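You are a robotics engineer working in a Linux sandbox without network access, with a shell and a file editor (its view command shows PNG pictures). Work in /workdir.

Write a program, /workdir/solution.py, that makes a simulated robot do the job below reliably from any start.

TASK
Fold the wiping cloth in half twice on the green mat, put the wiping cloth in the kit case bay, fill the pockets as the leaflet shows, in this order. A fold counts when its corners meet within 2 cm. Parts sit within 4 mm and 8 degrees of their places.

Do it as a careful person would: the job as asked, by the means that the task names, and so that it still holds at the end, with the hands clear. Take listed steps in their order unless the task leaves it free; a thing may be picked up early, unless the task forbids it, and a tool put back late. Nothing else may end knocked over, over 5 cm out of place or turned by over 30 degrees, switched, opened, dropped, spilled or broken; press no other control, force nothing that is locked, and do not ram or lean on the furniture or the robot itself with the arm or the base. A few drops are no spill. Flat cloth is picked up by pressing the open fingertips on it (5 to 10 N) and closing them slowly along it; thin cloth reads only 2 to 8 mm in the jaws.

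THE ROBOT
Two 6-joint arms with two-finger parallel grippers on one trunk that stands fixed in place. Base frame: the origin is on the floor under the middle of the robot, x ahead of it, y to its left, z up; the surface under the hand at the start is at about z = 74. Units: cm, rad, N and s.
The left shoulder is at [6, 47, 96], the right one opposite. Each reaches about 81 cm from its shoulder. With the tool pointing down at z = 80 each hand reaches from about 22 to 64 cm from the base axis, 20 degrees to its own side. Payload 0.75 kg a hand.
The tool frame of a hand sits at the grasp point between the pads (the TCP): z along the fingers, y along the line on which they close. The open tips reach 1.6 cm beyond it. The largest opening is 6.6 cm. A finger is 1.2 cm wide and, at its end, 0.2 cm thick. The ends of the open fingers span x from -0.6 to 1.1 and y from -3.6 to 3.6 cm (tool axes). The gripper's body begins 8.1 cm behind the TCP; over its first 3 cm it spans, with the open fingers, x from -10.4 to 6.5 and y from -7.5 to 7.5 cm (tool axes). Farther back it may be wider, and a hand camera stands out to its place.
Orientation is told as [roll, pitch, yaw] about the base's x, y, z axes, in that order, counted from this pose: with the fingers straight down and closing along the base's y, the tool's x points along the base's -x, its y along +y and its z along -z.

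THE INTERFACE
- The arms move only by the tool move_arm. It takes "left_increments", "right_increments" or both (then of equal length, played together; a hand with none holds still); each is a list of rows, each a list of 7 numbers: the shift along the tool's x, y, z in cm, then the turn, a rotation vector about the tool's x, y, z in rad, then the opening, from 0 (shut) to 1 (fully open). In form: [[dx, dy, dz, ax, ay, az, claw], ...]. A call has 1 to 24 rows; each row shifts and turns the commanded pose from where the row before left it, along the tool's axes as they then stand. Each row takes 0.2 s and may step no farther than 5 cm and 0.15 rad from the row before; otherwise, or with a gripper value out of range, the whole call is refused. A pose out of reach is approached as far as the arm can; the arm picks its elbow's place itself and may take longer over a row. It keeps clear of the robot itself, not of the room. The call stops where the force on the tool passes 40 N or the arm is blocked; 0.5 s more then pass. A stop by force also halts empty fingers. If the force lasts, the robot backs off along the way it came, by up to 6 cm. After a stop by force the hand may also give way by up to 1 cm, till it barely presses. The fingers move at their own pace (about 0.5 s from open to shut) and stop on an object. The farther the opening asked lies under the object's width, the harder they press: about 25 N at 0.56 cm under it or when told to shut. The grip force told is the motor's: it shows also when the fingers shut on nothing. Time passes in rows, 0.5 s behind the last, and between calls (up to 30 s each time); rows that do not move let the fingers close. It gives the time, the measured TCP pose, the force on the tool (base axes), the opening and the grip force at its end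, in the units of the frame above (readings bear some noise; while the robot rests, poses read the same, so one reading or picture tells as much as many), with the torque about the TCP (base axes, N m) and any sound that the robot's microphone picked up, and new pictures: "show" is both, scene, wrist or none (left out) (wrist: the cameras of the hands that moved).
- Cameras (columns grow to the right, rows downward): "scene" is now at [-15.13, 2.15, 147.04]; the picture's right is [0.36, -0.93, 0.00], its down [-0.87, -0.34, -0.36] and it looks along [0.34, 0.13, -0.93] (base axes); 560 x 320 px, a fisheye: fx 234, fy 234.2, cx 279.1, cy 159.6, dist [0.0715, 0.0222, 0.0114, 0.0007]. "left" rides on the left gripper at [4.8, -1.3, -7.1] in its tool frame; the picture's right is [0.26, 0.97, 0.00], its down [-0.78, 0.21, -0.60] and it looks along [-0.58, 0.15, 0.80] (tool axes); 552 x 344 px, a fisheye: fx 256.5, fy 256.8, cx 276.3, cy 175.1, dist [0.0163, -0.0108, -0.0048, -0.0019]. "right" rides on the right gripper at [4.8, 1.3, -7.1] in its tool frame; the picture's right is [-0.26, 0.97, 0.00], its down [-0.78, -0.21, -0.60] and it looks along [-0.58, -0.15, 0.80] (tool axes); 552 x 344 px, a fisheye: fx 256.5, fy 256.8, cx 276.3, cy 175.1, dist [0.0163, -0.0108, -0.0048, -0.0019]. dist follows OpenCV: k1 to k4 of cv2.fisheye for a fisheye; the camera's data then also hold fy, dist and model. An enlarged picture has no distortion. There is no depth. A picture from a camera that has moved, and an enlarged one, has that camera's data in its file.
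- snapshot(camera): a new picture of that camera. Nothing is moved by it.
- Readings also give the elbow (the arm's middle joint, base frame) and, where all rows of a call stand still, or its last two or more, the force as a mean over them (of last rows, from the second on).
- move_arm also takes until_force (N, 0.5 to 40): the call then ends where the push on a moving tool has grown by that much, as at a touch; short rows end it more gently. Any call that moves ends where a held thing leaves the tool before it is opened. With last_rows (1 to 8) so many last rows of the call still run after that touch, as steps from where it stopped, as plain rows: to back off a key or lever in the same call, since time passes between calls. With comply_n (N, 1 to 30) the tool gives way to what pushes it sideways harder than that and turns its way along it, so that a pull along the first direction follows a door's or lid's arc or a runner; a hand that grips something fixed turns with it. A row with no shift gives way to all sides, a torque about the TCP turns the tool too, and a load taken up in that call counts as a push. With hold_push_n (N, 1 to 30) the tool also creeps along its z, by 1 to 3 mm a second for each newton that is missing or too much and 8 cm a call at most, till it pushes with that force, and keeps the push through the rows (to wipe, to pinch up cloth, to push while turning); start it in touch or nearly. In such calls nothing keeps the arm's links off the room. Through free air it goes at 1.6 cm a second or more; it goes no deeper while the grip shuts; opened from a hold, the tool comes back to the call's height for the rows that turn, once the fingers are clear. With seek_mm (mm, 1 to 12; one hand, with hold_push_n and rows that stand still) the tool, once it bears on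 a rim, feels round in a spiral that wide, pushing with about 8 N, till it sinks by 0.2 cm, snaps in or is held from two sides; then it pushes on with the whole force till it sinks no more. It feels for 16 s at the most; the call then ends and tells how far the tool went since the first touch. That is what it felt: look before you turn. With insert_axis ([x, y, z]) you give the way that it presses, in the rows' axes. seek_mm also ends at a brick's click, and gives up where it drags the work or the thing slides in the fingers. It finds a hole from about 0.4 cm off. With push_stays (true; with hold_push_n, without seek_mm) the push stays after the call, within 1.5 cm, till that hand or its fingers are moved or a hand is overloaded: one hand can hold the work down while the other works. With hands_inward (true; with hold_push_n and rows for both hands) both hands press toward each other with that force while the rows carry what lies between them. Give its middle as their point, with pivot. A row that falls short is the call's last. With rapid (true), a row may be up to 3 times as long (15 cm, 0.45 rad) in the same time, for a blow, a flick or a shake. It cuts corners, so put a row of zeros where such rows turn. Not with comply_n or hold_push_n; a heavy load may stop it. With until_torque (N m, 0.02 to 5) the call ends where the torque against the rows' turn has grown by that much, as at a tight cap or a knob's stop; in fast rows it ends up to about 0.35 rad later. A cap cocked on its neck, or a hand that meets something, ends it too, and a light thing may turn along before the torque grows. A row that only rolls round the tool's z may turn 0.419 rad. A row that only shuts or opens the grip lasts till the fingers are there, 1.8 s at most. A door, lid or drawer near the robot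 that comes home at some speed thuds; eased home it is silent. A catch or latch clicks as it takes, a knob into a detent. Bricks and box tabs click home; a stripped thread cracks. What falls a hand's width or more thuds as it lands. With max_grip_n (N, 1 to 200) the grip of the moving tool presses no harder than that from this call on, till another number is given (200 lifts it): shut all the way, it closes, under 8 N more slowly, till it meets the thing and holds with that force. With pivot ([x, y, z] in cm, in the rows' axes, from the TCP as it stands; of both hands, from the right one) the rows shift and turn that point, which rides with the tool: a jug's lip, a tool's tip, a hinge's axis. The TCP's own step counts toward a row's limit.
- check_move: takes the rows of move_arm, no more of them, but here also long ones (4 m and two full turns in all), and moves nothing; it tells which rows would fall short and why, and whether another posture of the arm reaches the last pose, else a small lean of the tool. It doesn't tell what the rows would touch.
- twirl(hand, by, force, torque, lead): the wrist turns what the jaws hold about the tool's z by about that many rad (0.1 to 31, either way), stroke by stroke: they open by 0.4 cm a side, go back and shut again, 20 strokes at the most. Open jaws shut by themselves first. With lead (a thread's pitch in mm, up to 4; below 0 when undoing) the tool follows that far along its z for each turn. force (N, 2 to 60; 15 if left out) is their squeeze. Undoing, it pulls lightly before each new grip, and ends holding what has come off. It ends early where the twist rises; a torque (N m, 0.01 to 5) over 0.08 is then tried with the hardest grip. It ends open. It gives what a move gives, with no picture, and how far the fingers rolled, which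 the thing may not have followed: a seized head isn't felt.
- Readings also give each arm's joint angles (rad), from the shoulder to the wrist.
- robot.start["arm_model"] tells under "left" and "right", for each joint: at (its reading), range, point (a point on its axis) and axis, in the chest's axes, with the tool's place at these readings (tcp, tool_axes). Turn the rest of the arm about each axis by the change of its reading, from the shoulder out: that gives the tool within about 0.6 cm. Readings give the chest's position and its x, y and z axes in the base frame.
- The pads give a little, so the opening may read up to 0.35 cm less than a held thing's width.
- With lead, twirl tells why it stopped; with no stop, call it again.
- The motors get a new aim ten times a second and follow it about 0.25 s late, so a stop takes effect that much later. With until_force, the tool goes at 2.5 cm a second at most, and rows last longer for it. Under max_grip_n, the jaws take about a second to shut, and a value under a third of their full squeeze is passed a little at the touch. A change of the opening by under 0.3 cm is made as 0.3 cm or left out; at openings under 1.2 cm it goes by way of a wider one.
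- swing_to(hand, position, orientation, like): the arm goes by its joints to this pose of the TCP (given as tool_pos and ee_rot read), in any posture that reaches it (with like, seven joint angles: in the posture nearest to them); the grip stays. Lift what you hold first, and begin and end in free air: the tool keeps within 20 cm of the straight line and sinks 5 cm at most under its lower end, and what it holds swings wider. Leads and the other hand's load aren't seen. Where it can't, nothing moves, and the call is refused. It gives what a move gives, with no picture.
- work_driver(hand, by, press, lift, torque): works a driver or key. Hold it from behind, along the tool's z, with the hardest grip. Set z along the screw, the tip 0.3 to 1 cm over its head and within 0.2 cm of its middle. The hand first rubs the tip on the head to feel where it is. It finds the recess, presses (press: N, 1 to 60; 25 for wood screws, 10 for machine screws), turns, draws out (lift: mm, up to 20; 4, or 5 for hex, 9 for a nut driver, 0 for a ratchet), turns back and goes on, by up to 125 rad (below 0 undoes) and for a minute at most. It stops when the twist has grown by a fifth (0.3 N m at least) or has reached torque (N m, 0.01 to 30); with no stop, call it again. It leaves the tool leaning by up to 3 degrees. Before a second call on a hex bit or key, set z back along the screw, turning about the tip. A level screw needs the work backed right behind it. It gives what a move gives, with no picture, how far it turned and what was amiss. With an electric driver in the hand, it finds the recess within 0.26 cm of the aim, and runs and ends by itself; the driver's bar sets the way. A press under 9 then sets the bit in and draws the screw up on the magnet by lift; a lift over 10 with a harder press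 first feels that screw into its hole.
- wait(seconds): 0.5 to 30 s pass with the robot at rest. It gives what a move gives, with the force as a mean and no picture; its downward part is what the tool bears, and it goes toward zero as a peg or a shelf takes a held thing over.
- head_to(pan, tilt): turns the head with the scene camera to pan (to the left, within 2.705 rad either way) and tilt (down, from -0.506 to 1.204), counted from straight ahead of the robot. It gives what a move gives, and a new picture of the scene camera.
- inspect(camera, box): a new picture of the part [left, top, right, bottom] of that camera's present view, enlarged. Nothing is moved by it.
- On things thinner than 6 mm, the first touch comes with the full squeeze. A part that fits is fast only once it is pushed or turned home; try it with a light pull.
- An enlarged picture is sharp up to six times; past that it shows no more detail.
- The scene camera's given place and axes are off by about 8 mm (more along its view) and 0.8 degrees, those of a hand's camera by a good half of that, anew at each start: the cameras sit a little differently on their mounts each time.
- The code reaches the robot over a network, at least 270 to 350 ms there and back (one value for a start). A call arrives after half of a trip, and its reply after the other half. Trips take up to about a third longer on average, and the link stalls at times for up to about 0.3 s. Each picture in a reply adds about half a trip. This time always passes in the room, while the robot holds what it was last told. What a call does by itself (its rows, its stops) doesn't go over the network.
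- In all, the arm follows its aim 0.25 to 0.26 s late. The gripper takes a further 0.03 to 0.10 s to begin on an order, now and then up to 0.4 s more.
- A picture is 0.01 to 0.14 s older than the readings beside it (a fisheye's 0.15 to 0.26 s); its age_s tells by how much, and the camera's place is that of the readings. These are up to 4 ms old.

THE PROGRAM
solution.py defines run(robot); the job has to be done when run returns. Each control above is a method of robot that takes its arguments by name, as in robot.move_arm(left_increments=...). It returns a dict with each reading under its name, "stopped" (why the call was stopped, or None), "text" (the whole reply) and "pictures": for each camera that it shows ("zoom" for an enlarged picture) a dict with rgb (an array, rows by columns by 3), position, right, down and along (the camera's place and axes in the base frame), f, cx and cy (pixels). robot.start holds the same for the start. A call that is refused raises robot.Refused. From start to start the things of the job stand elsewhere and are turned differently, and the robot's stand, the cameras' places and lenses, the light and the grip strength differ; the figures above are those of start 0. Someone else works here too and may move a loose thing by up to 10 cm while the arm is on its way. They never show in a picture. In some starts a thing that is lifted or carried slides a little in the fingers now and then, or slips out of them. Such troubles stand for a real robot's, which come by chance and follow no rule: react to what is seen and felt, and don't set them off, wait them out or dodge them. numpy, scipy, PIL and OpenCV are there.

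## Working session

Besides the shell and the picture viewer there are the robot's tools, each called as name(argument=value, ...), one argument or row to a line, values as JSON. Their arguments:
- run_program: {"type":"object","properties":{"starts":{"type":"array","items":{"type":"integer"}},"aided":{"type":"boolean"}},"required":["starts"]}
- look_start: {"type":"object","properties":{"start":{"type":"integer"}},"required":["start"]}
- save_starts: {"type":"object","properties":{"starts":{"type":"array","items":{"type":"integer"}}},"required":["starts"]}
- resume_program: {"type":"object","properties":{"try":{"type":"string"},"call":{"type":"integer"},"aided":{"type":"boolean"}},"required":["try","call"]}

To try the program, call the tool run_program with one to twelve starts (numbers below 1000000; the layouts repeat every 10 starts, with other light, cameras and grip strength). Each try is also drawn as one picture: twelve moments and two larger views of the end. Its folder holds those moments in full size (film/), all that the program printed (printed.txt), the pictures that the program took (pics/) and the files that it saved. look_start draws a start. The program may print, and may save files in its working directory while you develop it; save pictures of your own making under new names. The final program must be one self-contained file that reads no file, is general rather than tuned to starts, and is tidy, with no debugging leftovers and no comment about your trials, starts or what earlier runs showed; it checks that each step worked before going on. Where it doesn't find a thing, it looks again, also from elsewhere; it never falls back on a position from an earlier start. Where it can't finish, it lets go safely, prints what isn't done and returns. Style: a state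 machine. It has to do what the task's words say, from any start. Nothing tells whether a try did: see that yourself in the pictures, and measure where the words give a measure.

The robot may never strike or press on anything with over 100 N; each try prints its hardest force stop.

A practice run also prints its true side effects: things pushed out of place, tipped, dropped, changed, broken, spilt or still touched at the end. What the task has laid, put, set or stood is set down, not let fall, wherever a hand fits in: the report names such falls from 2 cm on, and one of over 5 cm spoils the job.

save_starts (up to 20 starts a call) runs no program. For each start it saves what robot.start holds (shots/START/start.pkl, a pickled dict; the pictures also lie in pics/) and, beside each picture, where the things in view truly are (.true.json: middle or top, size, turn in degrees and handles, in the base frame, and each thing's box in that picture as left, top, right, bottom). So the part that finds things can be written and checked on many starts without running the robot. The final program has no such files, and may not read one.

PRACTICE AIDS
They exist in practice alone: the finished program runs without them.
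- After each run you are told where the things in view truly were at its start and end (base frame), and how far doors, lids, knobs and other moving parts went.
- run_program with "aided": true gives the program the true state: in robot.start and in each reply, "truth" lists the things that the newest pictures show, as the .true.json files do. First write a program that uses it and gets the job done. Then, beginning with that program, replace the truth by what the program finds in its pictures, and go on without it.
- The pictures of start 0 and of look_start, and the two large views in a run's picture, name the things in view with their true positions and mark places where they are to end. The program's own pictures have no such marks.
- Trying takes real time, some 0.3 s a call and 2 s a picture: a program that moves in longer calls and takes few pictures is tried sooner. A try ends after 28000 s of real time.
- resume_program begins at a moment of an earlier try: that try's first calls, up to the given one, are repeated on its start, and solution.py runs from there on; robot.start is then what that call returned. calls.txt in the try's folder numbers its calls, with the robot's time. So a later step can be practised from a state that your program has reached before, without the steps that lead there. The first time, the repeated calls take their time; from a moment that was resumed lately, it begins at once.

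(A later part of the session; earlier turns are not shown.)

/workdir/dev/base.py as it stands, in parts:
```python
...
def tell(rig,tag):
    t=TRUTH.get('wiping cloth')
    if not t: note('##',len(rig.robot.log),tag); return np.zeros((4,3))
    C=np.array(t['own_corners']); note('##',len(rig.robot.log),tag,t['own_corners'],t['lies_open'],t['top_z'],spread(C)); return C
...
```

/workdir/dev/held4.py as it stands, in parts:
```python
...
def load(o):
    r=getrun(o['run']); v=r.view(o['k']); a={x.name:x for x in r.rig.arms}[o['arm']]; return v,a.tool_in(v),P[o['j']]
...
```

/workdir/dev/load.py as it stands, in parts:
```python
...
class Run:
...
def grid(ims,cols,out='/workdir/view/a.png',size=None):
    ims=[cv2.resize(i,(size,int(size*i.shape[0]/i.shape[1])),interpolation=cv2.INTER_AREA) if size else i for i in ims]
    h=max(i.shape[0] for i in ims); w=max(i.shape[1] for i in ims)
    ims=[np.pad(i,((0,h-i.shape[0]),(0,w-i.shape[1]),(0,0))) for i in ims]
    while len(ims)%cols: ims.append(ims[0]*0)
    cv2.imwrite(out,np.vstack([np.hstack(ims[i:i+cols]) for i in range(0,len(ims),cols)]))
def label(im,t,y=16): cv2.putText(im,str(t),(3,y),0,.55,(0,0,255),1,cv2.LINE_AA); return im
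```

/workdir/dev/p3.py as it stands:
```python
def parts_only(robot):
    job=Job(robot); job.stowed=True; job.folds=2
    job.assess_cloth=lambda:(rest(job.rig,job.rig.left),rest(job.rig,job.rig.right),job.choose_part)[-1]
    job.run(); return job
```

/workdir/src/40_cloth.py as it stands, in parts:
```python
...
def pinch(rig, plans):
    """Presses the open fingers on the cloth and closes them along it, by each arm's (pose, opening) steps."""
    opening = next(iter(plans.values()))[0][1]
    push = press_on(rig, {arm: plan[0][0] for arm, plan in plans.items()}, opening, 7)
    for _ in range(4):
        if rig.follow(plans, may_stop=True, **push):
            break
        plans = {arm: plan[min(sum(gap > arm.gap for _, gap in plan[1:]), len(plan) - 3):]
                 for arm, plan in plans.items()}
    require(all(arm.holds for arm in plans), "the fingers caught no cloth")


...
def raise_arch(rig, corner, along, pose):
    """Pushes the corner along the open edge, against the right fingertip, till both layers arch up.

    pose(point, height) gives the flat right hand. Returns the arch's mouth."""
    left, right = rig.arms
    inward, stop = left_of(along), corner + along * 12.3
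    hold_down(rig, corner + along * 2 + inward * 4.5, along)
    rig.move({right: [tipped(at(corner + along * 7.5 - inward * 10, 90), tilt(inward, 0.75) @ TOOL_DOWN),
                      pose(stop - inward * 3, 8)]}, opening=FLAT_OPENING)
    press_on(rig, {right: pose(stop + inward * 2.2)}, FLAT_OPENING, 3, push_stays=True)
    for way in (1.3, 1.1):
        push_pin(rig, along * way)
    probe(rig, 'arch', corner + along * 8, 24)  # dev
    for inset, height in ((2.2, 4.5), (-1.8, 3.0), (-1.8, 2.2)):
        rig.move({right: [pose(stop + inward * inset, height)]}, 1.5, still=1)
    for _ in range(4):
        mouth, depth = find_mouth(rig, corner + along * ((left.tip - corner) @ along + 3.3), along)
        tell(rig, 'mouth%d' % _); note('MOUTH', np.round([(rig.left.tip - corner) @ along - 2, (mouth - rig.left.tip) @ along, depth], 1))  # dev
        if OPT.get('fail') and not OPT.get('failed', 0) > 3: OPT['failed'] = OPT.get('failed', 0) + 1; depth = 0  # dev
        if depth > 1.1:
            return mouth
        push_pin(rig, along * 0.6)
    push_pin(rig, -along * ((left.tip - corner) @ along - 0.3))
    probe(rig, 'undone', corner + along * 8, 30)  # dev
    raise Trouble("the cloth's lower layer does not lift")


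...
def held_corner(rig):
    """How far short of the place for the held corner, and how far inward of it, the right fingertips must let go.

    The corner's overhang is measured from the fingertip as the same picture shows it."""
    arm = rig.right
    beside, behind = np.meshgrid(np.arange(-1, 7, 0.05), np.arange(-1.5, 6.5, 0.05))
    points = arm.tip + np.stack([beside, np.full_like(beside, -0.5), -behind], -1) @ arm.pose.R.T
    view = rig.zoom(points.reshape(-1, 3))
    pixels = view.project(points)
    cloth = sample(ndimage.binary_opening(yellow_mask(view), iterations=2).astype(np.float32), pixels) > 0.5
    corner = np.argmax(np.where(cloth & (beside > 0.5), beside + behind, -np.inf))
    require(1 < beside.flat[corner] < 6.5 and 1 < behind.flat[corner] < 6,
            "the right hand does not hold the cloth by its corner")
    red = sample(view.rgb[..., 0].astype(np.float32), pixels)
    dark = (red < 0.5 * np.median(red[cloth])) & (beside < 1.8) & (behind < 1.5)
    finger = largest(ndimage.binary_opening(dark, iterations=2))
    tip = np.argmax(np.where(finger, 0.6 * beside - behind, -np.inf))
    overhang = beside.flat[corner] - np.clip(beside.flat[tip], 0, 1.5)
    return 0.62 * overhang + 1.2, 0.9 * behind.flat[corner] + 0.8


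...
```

View /workdir/view/a.png

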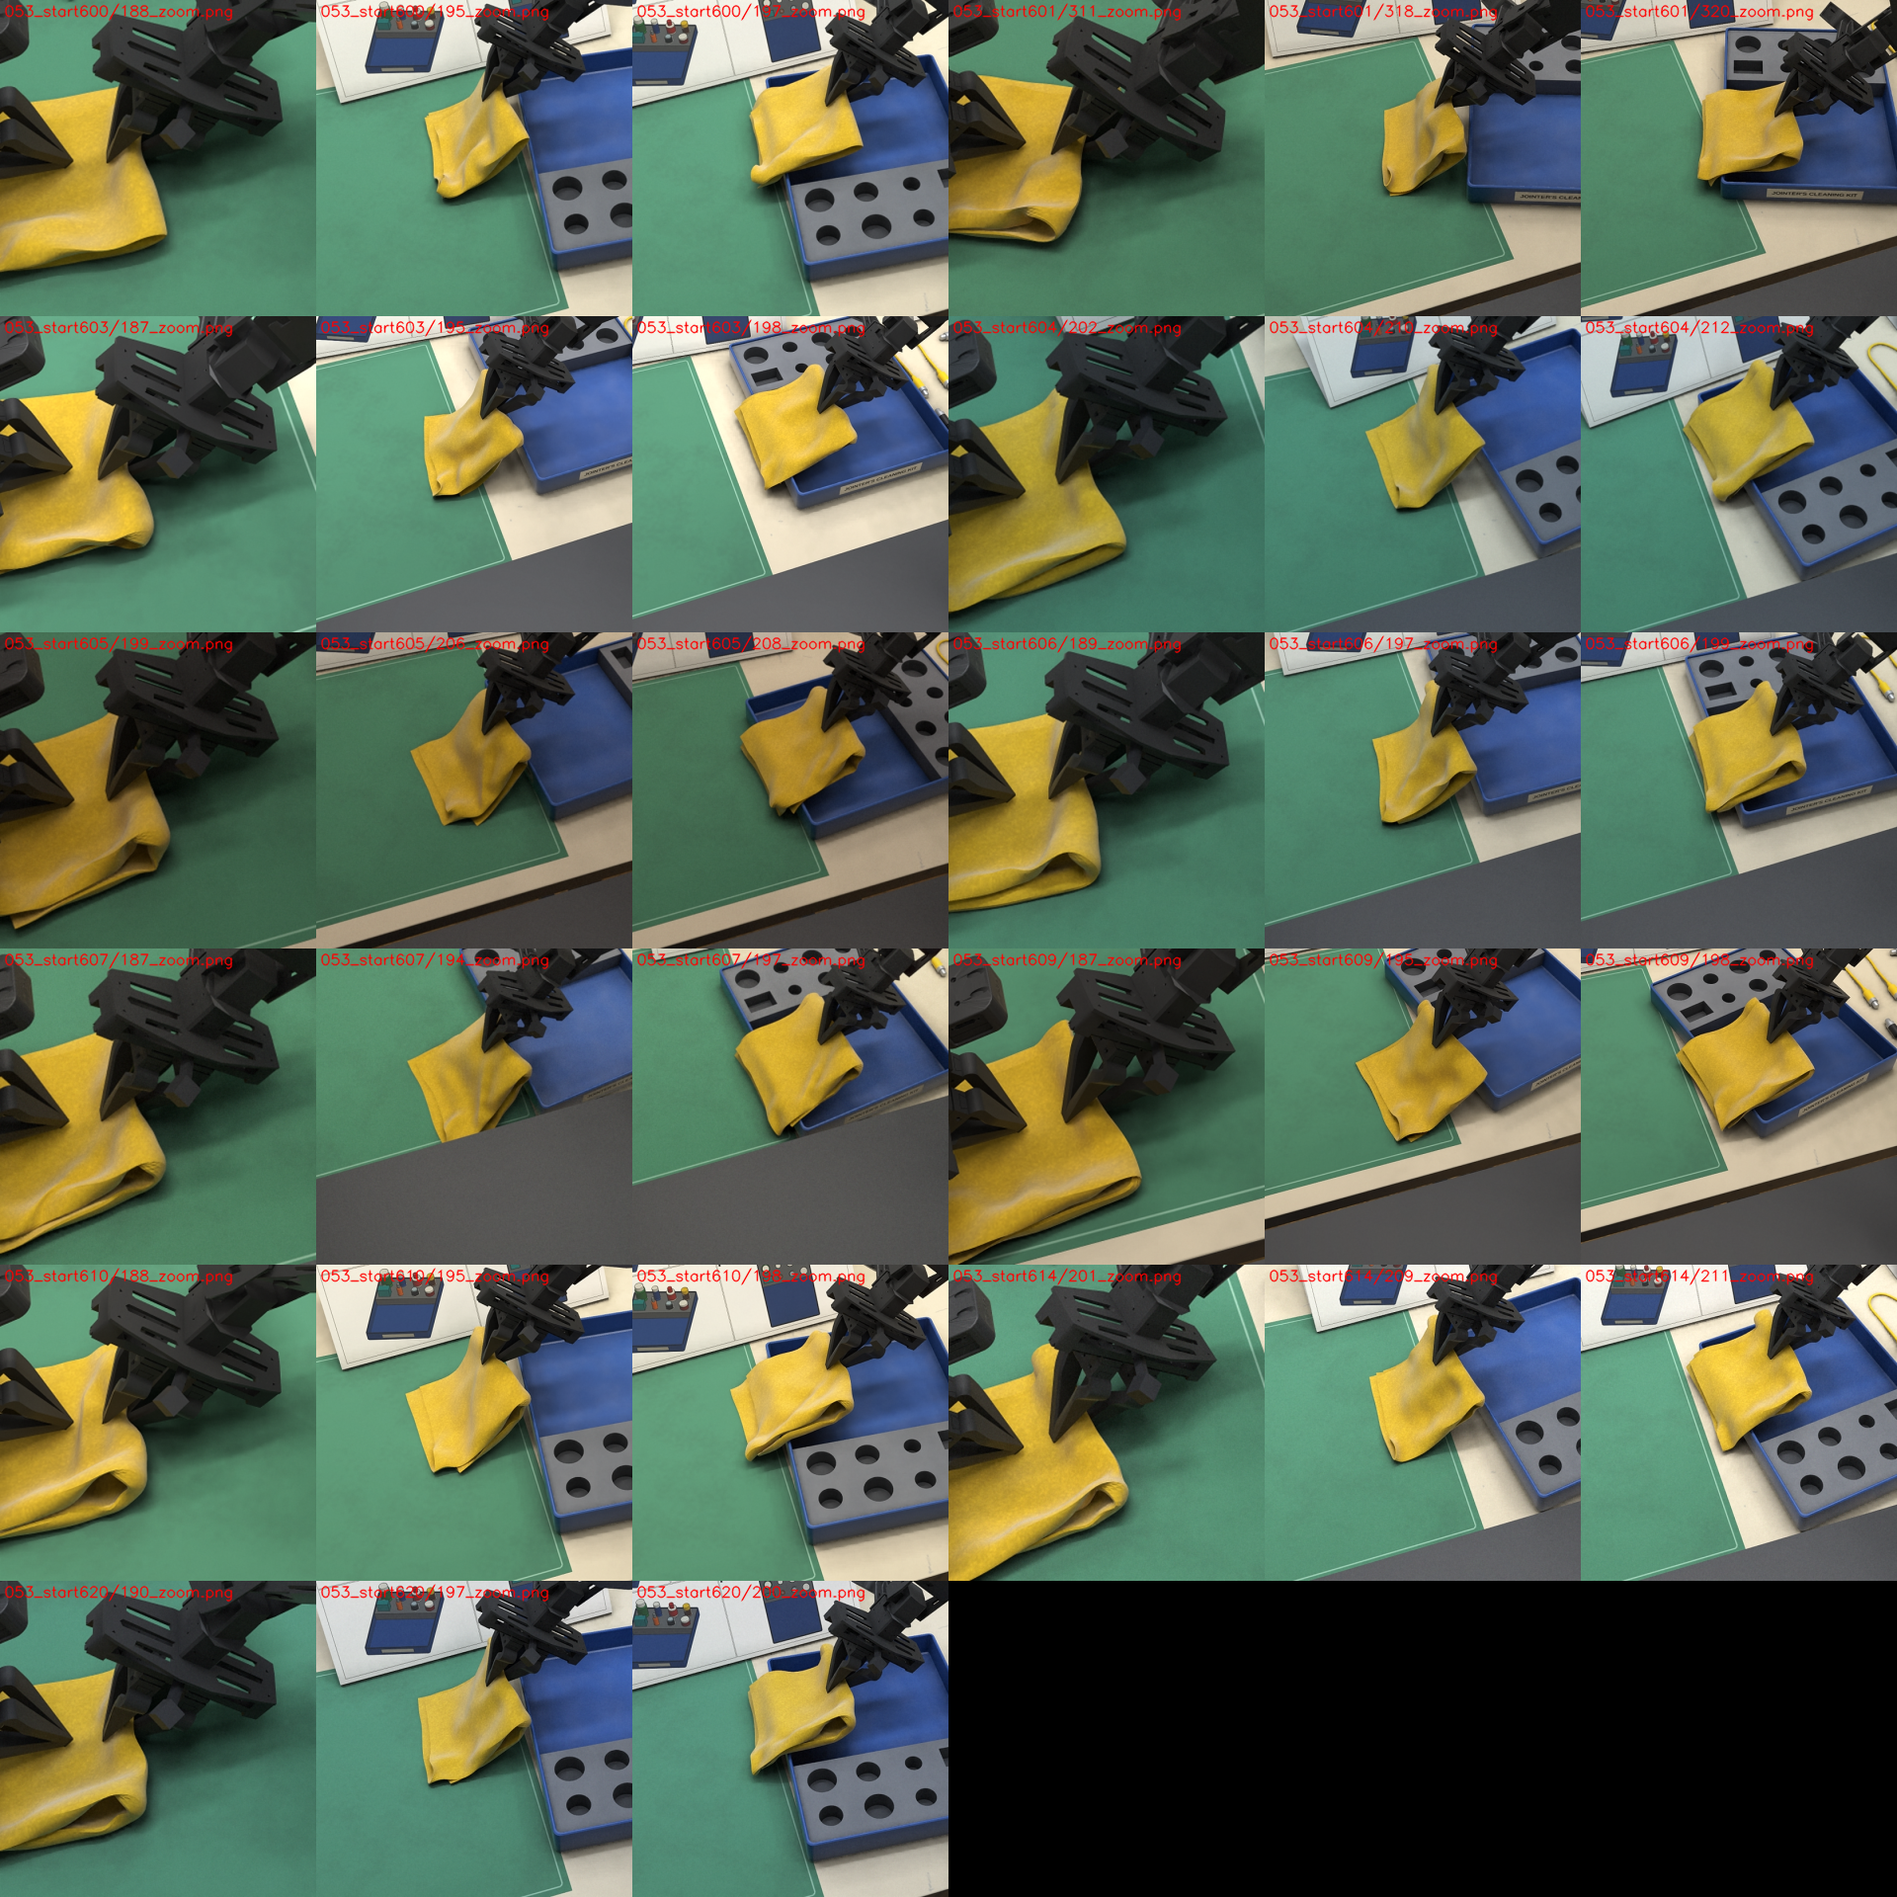

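```bash
cd /workdir; cat > /tmp/q.py <<'E'
exec(open('/workdir/dev/load.py').read())
ims=[]
for n,sel in (('053_start624',(0,1,2,3)),('053_start601',(0,1,2,3)),('053_start605',(0,)),('053_start603',(0,)),('053_start614',(0,)),('053_start604',(0,))):
    r=Run(n); L=open(r.d+'log.txt').read()
    A=[int(m) for m in re.findall(r'## (\d+) arch',L)]; M=[int(m) for m in re.findall(r'## (\d+) mouth0',L)]
    for s in sel:
        for no in (A[s],M[s]):
            k=[k for k,p in enumerate(r.pics) if p[0]['n']==no][0]
            im=cv2.imread(r.pics[k][3]); ims.append(label(cv2.resize(im,(320,320)),n[-3:]+' %d'%s,40))
grid(ims,6)
for d in sorted(glob.glob('runs/05[23]*')+glob.glob('runs/049*')+glob.glob('runs/050*')):
    L=open(d+'/log.txt').read(); m=re.findall(r'MOUTH \[(.*?)\]',L)
    if m: print(d[5:],[x.split()[-1] for x in m][:6],re.findall(r'MISS1 (\[.*?\] \[.*?\])',L)[1:2])
E
python3 /tmp/q.py
```

```text
049_start360 ['1.9'] ['[-0.9 -0.5] [-0.8 -0.3]']
049_start371 ['2.2'] ['[-1.6 -2.1] [-1.8  0.1]']
049_start382 ['1.', '1.1', '1.4'] ['[0.5 3. ] [ 0.7 -0.3]']
049_start393 ['2.3'] ['[-0.9 -0.3] [-0.8 -0.3]']
049_start404 ['1.4'] ['[-1.3 -0.4] [-1.3 -0.4]']
049_start415 ['0.5', '0.5', '0.8', '0.7', '0.7', '0.5'] ['[0.7 2.5] [ 0.7 -0.2]']
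049_start426 ['1.6'] ['[-0.8 -0.4] [-0.7 -0.3]']
049_start437 ['1.8'] ['[-1.  -0.4] [-0.8 -0.3]']
049_start448 ['1.6'] ['[1.  3.3] [ 1.2 -0.2]']
049_start459 ['1.8'] ['[-0.6 -0.1] [-0.5 -0.6]']
049_start464 ['2.3'] ['[-1.3 -0.5] [-1.5 -0.3]']
049_start476 ['1.1', '0.9', '0.9', '0.8', '0.7', '0.6'] ['[-0.5  2.3] [-1.1 -0.2]']
050_start1000 ['1.9'] ['[0. 0.] [0. 0.]']
050_start1001 ['1.6'] ['[0. 0.] [0. 0.]']
050_start1002 ['2.1'] ['[0. 0.] [0. 0.]']
050_start1003 ['2.3'] ['[0. 0.] [0. 0.]']
050_start1004 ['1.1'] ['[0. 0.] [0. 0.]']
050_start1005 ['1.8'] ['[0. 0.] [0. 0.]']
050_start1006 ['2.1'] ['[0. 0.] [0. 0.]']
050_start1007 ['0.4', '0.6', '0.8', '0.9', '0.9', '0.4'] ['[0. 0.] [0. 0.]']
050_start1008 ['2.4'] ['[0. 0.] [0. 0.]']
050_start1009 ['3.5'] ['[0. 0.] [0. 0.]']
050_start1010 ['0.9', '1.', '1.3'] ['[0. 0.] [0. 0.]']
050_start1014 ['1.4'] ['[0. 0.] [0. 0.]']
052_start500 ['1.8'] ['[-1.  -0.4] [-0.9 -0.5]']
052_start501 ['3.2'] ['[-0.9 -0.3] [-0.7 -0.2]']
052_start502 ['1.5'] ['[-0.8 -0.2] [-0.7 -0.3]']
052_start503 ['1.7'] ['[-0.9 -0.4] [-0.7 -0.3]']
052_start504 ['2.6'] ['[-1.4 -0.5] [-1.7 -0.2]']
052_start505 ['1.9'] ['[-0.8 -0.4] [-0.7 -0.5]']
052_start506 ['1.8'] ['[-0.7 -0.3] [-0.7 -0.3]']
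052_start507 ['2.3', '2.7', '3.3', '4.1', '2.2'] ['[-2.6 -2.8] [-2.5 -0.3]']
052_start508 ['2.4'] ['[-0.8 -0.3] [-0.7 -0.6]']
052_start509 ['1.1', '1.1'] ['[-0.6 -0.1] [-0.6 -0.4]']
052_start510 ['1.2', '1.4', '2.', '1.8', '1.7'] ['[-1.1 -0.3] [-1.1 -0.3]']
052_start514 ['2.5'] ['[-1.7 -0.4] [-2.  -0.3]']
053_start600 ['2.2'] ['[-0.5 -0.3] [-0.4 -1.4]']
053_start601 ['1.', '1.', '1.', '1.1', '0.9', '0.9'] ['[-0.7 -0.2] [-0.7 -0.2]']
053_start603 ['3.4'] ['[-0.8 -0.2] [-0.6 -0.3]']
053_start604 ['0.9', '1.2'] ['[-1.3 -0.3] [-1.5 -0.5]']
053_start605 ['3.'] ['[-0.8 -0.4] [-0.7 -0.2]']
053_start606 ['2.1'] ['[-1.2 -0.7] [-1.1 -0.3]']
053_start607 ['1.9'] ['[-0.9 -0.2] [-0.7 -0.3]']
053_start609 ['1.5'] ['[-0.5  0. ] [-0.5 -0.3]']
053_start610 ['2.2'] ['[-1.1 -0.6] [-1.1 -0.3]']
053_start614 ['1.7'] ['[-1.1 -0.1] [-1.1 -0.5]']
053_start620 ['1.5'] ['[-1.1 -0.3] [-0.9 -0.3]']
053_start624 ['1.1', '1.', '1.', '1.', '0.9', '0.9'] ['[-1.5 -0.6] [-1.4 -0.3]']
```

View /workdir/view/a.png

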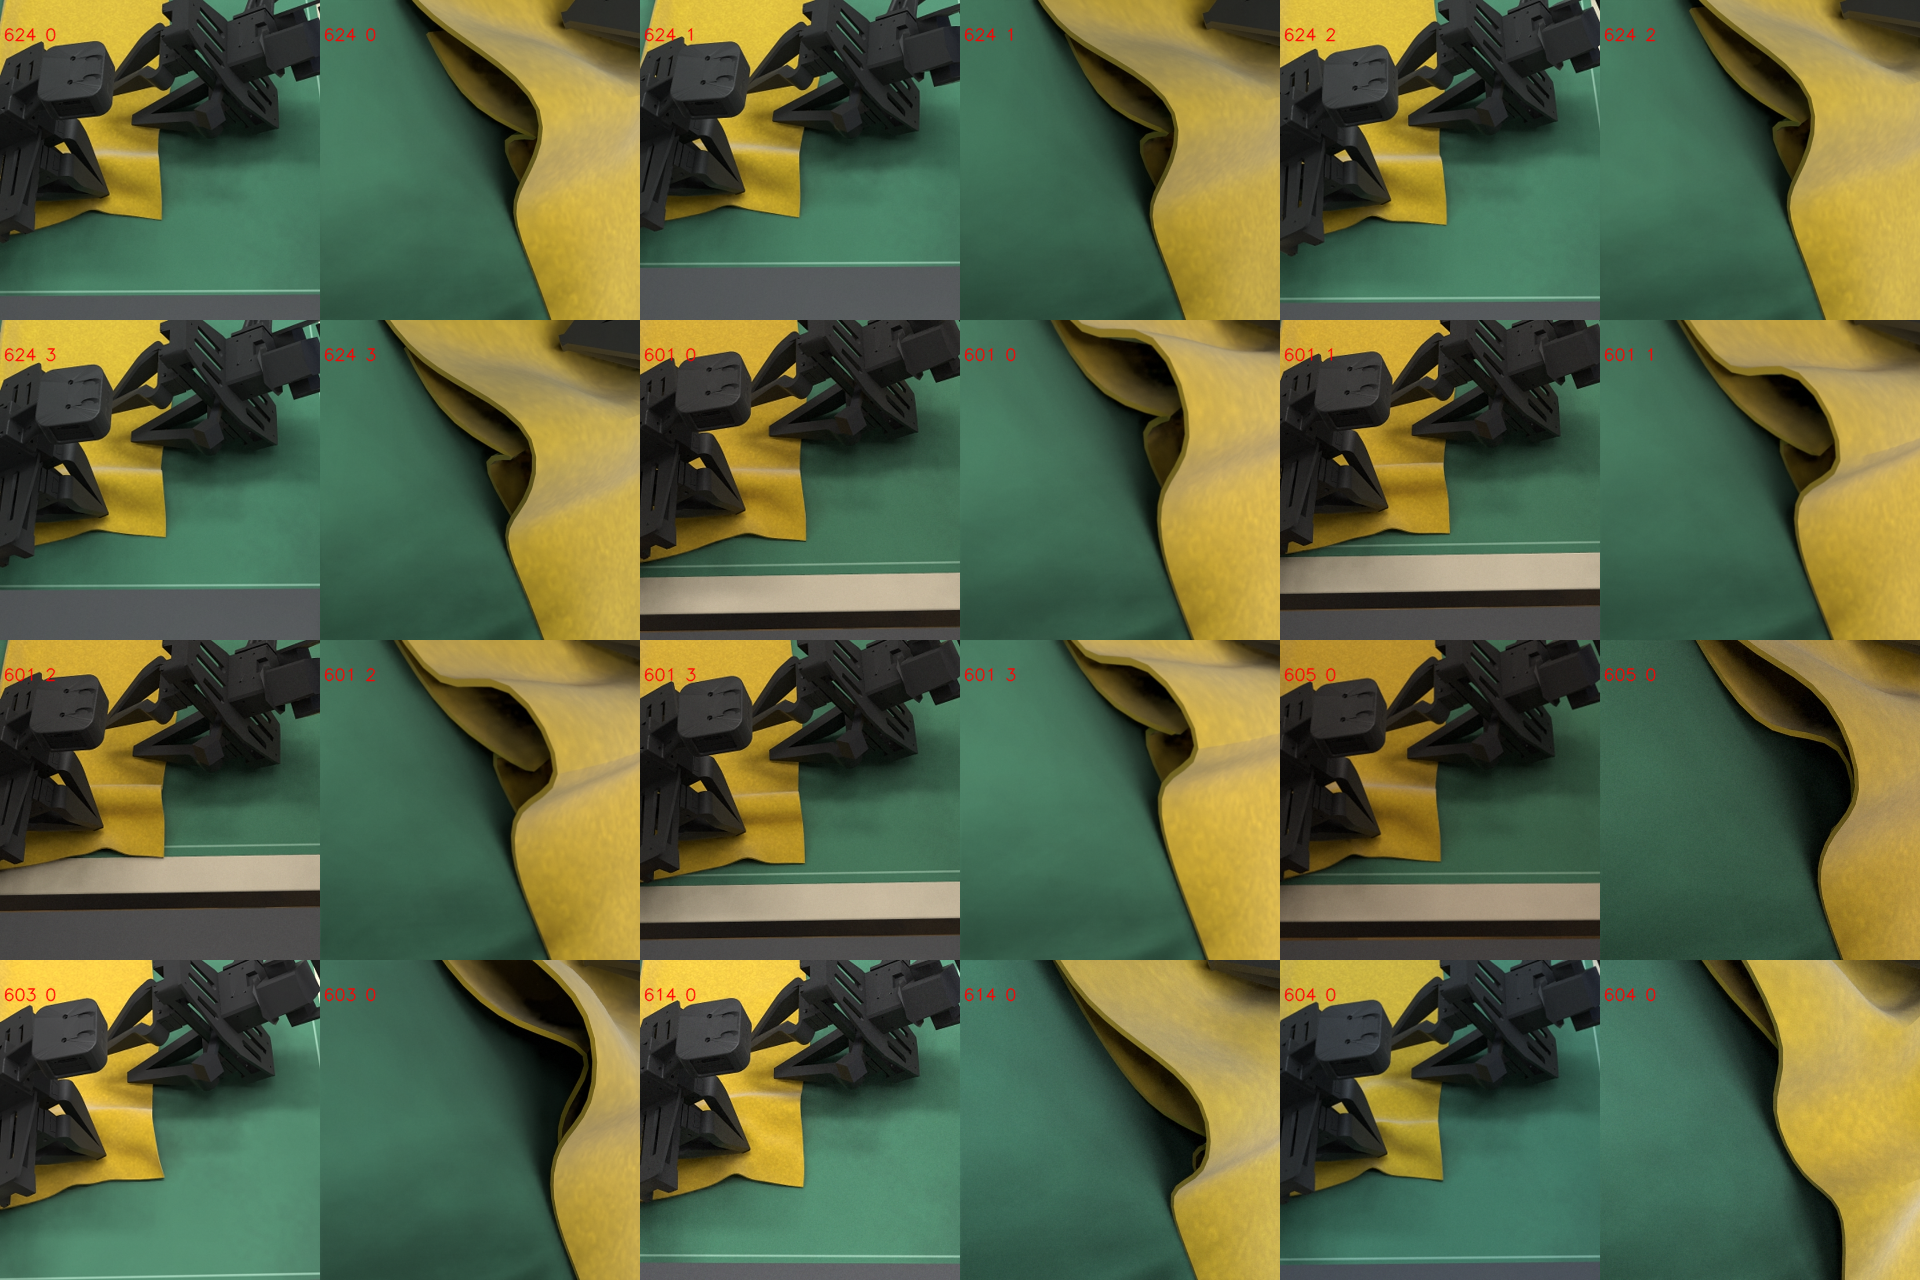

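```bash
cd /workdir; cp -r src dev/src_053; python3 - <<'E'
p='src/40_cloth.py'; s=open(p).read()
s=s.replace("return 0.62 * overhang + 1.2,","return 0.62 * overhang + 1.6,")
s=s.replace("""    for _ in range(4):
        mouth, depth = find_mouth""","""    for enough in (1.1, 0.95, 0.85, 0.75):
        mouth, depth = find_mouth""")
s=s.replace("tell(rig, 'mouth%d' % _);","tell(rig, 'mouth');").replace("        if depth > 1.1:\n","        if depth > enough:\n")
open(p,'w').write(s)
E
diff dev/src_053/40_cloth.py src/40_cloth.py; dev/build.sh dev/base.py dev/c1.py dev/p3.py; timeout 100 python3 dev/k2.py 0 2>&1 | cut -c1-200 | grep -v "^Not done"; cat dev/final.sh; dev/final.sh; python3 - <<'E'
import ast,builtins,symtable
src=open('/workdir/solution.py').read(); G={}; exec(src,G)
def walk(t):
    for s in t.get_symbols():
        if s.is_global() and s.is_referenced() and s.get_name() not in G and not hasattr(builtins,s.get_name()): print('UNDEFINED',t.get_name(),s.get_name())
    for c in t.get_children(): walk(c)
walk(symtable.symtable(src,'s','exec'))
import re
for n in ast.walk(ast.parse(src)):
    if isinstance(n,(ast.FunctionDef,ast.ClassDef)) and len(re.findall(r'\b%s\b'%n.name,src))<2 and not n.name.startswith('__'): print('UNUSED',n.name)
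print(len(src.split('\n')))
E
grep -nE "open\(|pickle|TRUTH|OPT|# dev|note\(|probe\(|truth" solution.py; head -20 solution.py
```

```text
291c291
<     for _ in range(4):
---
>     for enough in (1.1, 0.95, 0.85, 0.75):
293c293
<         tell(rig, 'mouth%d' % _); note('MOUTH', np.round([(rig.left.tip - corner) @ along - 2, (mouth - rig.left.tip) @ along, depth], 1))  # dev
---
>         tell(rig, 'mouth'); note('MOUTH', np.round([(rig.left.tip - corner) @ along - 2, (mouth - rig.left.tip) @ along, depth], 1))  # dev
295c295
<         if depth > 1.1:
---
>         if depth > enough:
362c362
<     return 0.62 * overhang + 1.2, 0.9 * behind.flat[corner] + 0.8
---
>     return 0.62 * overhang + 1.6, 0.9 * behind.flat[corner] + 0.8
built
#!/bin/bash
cd /workdir; cat src/[1-8]*.py | grep -v '# dev$' > ${1:-solution.py}; python3 -m py_compile ${1:-solution.py} && echo built; awk 'length>120{print FILENAME": "FNR" long"}' ${1:-solution.py}; python3 -m pyflakes ${1:-solution.py} 2>&1 | head
built
python3.13: No module named pyflakes
UNUSED pixels_of
UNUSED hit
2125
"""Folds the wiping cloth twice, lays it in the kit case's bay and seats the parts in their pockets."""
import copy
from collections import Counter, namedtuple

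import cv2
import numpy as np
from scipy import ndimage
from scipy.optimize import least_squares
from scipy.spatial.transform import Rotation

# Lengths are in cm and angles in rad. The work frame is the base frame with the table top at TABLE.
TABLE = 74.0
MAT_SIDE = 44.0
AHEAD, LEFT, UP = np.eye(3)
STILL = np.zeros(3)
TOOL_DOWN = np.diag([-1.0, 1.0, -1.0])
FULL_GAP, FLAT_OPENING = 6.6, 4.4
TIP = 1.6
SAFE_HEIGHT = TABLE + 12.0
HEAD_TILT = 0.8
```

```bash
cd /workdir; cp solution.py dev/sol_before.py; python3 - <<'E'
import ast,glob,re
for p in sorted(glob.glob('/workdir/src/[1-8]*.py')):
    s=open(p).read(); L=s.split('\n')
    for n in sorted((n for n in ast.walk(ast.parse(s)) if isinstance(n,ast.FunctionDef) and n.name in('pixels_of','hit')),key=lambda n:-n.lineno):
        a=n.lineno-1
        while L[a-1]=='': a-=1
        del L[a:n.end_lineno]
    open(p,'w').write('\n'.join(L))
E
dev/final.sh; diff dev/sol_before.py solution.py; python3 - <<'E'
import ast,builtins,symtable,re
src=open('/workdir/solution.py').read(); G={}; exec(src,G)
def walk(t):
    for s in t.get_symbols():
        if s.is_global() and s.is_referenced() and s.get_name() not in G and not hasattr(builtins,s.get_name()): print('UNDEFINED',t.get_name(),s.get_name())
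    for c in t.get_children(): walk(c)
walk(symtable.symtable(src,'s','exec'))
for n in ast.walk(ast.parse(src)):
    if isinstance(n,(ast.FunctionDef,ast.ClassDef)) and len(re.findall(r'\b%s\b'%n.name,src))<2 and not n.name.startswith('__'): print('UNUSED',n.name)
E
grep -h '# dev$' src/*.py | grep -E '^\s*[a-zA-Z_, ]+ = |; *[a-z_]+ = ' | cut -c1-150; grep -n "#" solution.py | grep -v -- "-----" | cut -c1-170; grep -n "print(" solution.py
```

```text
built
python3.13: No module named pyflakes
138,142d137
<     def hit(self, pixels, z):
<         """Where the rays of these pixels meet the level z."""
<         d = self.ray(pixels)
<         return self.pose.p + d * (z - self.pose.p[2]) / np.minimum(d[..., 2:], -1e-3)
< 
390,393d384
< 
< 
< def pixels_of(mask):
<     return np.argwhere(mask)[:, ::-1].astype(float)
UNUSED ray
        if OPT.get('fail') and not OPT.get('failed', 0) > 3: OPT['failed'] = OPT.get('failed', 0) + 1; depth = 0  # dev
        C = tell(rig, 'late%d' % (height - 2)); note('late', (target - C[[0, 3]].mean(0))[:2], 'aimed', ((right.tip - target) @ rz(heading(ahead)))[:2
    top = OPT.get('top', top)  # dev
    new = max(fits, key=lambda fit: fit[0])[1]; note('   held', np.round([fits[1][0], max(f[0] for f in fits[2:])], 1), new.p, new.p - held.p, np.degr
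        before = self.mouth  # dev
11:# Lengths are in cm and angles in rad. The work frame is the base frame with the table top at TABLE.
149:    # Spread of the error: camera shift and turn on its mount, then the six joints' offsets.
151:    # Joint ranges, with the wrist kept bent away from its singular posture.
1852:    # Where the left hand stands parts for the right one, and the patches (head pan, middle, size) that hold parts.
1869:                print(f"{state.__name__}: {trouble}")
1874:        print("Not done: " + "; ".join(undone) if undone else "The job is done.")
1932:            print("The cloth lies in no shape that can be folded on.")
```

```bash
cd /workdir; cp solution.py dev/sol_before.py; python3 - <<'E'
import ast
p='/workdir/src/10_geom.py'
s=open(p).read(); L=s.split('\n')
for n in [n for n in ast.walk(ast.parse(s)) if isinstance(n,ast.FunctionDef) and n.name=='ray']:
    a=n.lineno-1
    while L[a-1]=='': a-=1
    del L[a:n.end_lineno]
open(p,'w').write('\n'.join(L))
E
dev/build.sh dev/base.py dev/c1.py dev/p3.py; timeout 60 python3 dev/k2.py 0 2>&1 | cut -c1-200 | grep -v "^Not done"; dev/final.sh; diff dev/sol_before.py solution.py; sed -n 100,146p solution.py; grep -n "\.ray\|\.hit\|pixels_of" solution.py; grep -n -B6 -A4 "new = max(fits" src/70_moves.py | cut -c1-200; cp solution.py dev/final_054.py
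```

```text
built
built
python3.13: No module named pyflakes
127,137d126
<     def ray(self, pixels):
<         m = (np.asarray(pixels, float) - self.centre) / self.focal
<         if self.dist is None:
<             d = np.concatenate([m, np.ones_like(m[..., :1])], -1)
<         else:
<             angle = bent = norm(m) + 1e-12
<             for _ in range(12):
<                 angle = bent / self.stretch(np.minimum(angle, 1.45))
<             d = np.concatenate([m * (np.sin(angle) / bent)[..., None], np.cos(angle)[..., None]], -1)
<         return unit(d) @ self.pose.R.T
< 
    """A picture with its camera, fisheye or pinhole."""

    def __init__(self, picture):
        self.rgb = np.asarray(picture["rgb"], np.float32)
        u, _, v = np.linalg.svd(np.array([picture["right"], picture["down"], picture["along"]], float).T)
        self.told = self.pose = Pose(np.array(picture["position"], float), u @ v)
        self.focal = np.array([picture["f"], picture.get("fy", picture["f"])], float)
        self.centre = np.array([picture["cx"], picture["cy"]], float)
        self.dist = picture.get("dist")

    def placed(self, pose):
        other = copy.copy(self)
        other.pose = pose
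        return other

    def stretch(self, angle):
        square, k = angle * angle, self.dist
        return 1 + square * (k[0] + square * (k[1] + square * (k[2] + square * k[3])))

    def project(self, points):
        d = (np.asarray(points, float) - self.pose.p) @ self.pose.R
        if self.dist is None:
            return self.centre + self.focal * d[..., :2] / np.maximum(d[..., 2:], 1e-3)
        radius = np.hypot(d[..., 0], d[..., 1]) + 1e-12
        angle = np.minimum(np.arctan2(radius, d[..., 2]), 1.45)
        return self.centre + self.focal * d[..., :2] * (angle * self.stretch(angle) / radius)[..., None]


def sample(image, pixels, outside=0.0):
    return ndimage.map_coordinates(image, [pixels[..., 1], pixels[..., 0]], order=1, cval=outside)


# ---------------------------------------------------------------- arms

class Arm:
    """Kinematics of one arm, and the error between its readings and its true pose."""

    UPPER, FORE, HAND = np.array([6.0, 0.0, 30.0]), 30.0, 19.97
    # Spread of the error: camera shift and turn on its mount, then the six joints' offsets.
    SPREAD = np.array([0.5] * 3 + [0.008] * 3 + [0.02] * 3 + [0.04] * 3)
    # Joint ranges, with the wrist kept bent away from its singular posture.
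    LOW, HIGH = np.array([-3.0, -1.8, 0.05, -2.2, 0.2, -2.9]), np.array([3.0, 1.25, 3.0, 2.2, 2.15, 2.9])

    def __init__(self, name, start):
        self.name = name
        self.side = 1 if name == "left" else -1
        self.shoulder = np.array([6.0, 47.0 * self.side, 96.0])
105-        return matcher.evidence(part, pose, STILL[None], floor)[0] - doubt, relative(tool, pose)
106-
107-    fits = [(3.0, held), fitted(composed(tool, held), 0.0)]
108-    for angle in np.linspace(-0.6, 0.6, 9) if may_turn else [0.0]:
109-        pose = composed(Pose(tool.p, tool.R @ ry(angle)), held)
110-        fits.append(fitted(Pose(pose.p + shifts[coarse.evidence(part, pose, shifts, floor).argmax()], pose.R), 2.5))
111:    new = max(fits, key=lambda fit: fit[0])[1]; note('   held', np.round([fits[1][0], max(f[0] for f in fits[2:])], 1), new.p, new.p - held.p, np.degrees(turn_of(new.R @ held.R.T)))  # dev
112-    return max(fits, key=lambda fit: fit[0])[1]
113-
114-
115-# ---------------------------------------------------------------- handling parts
```

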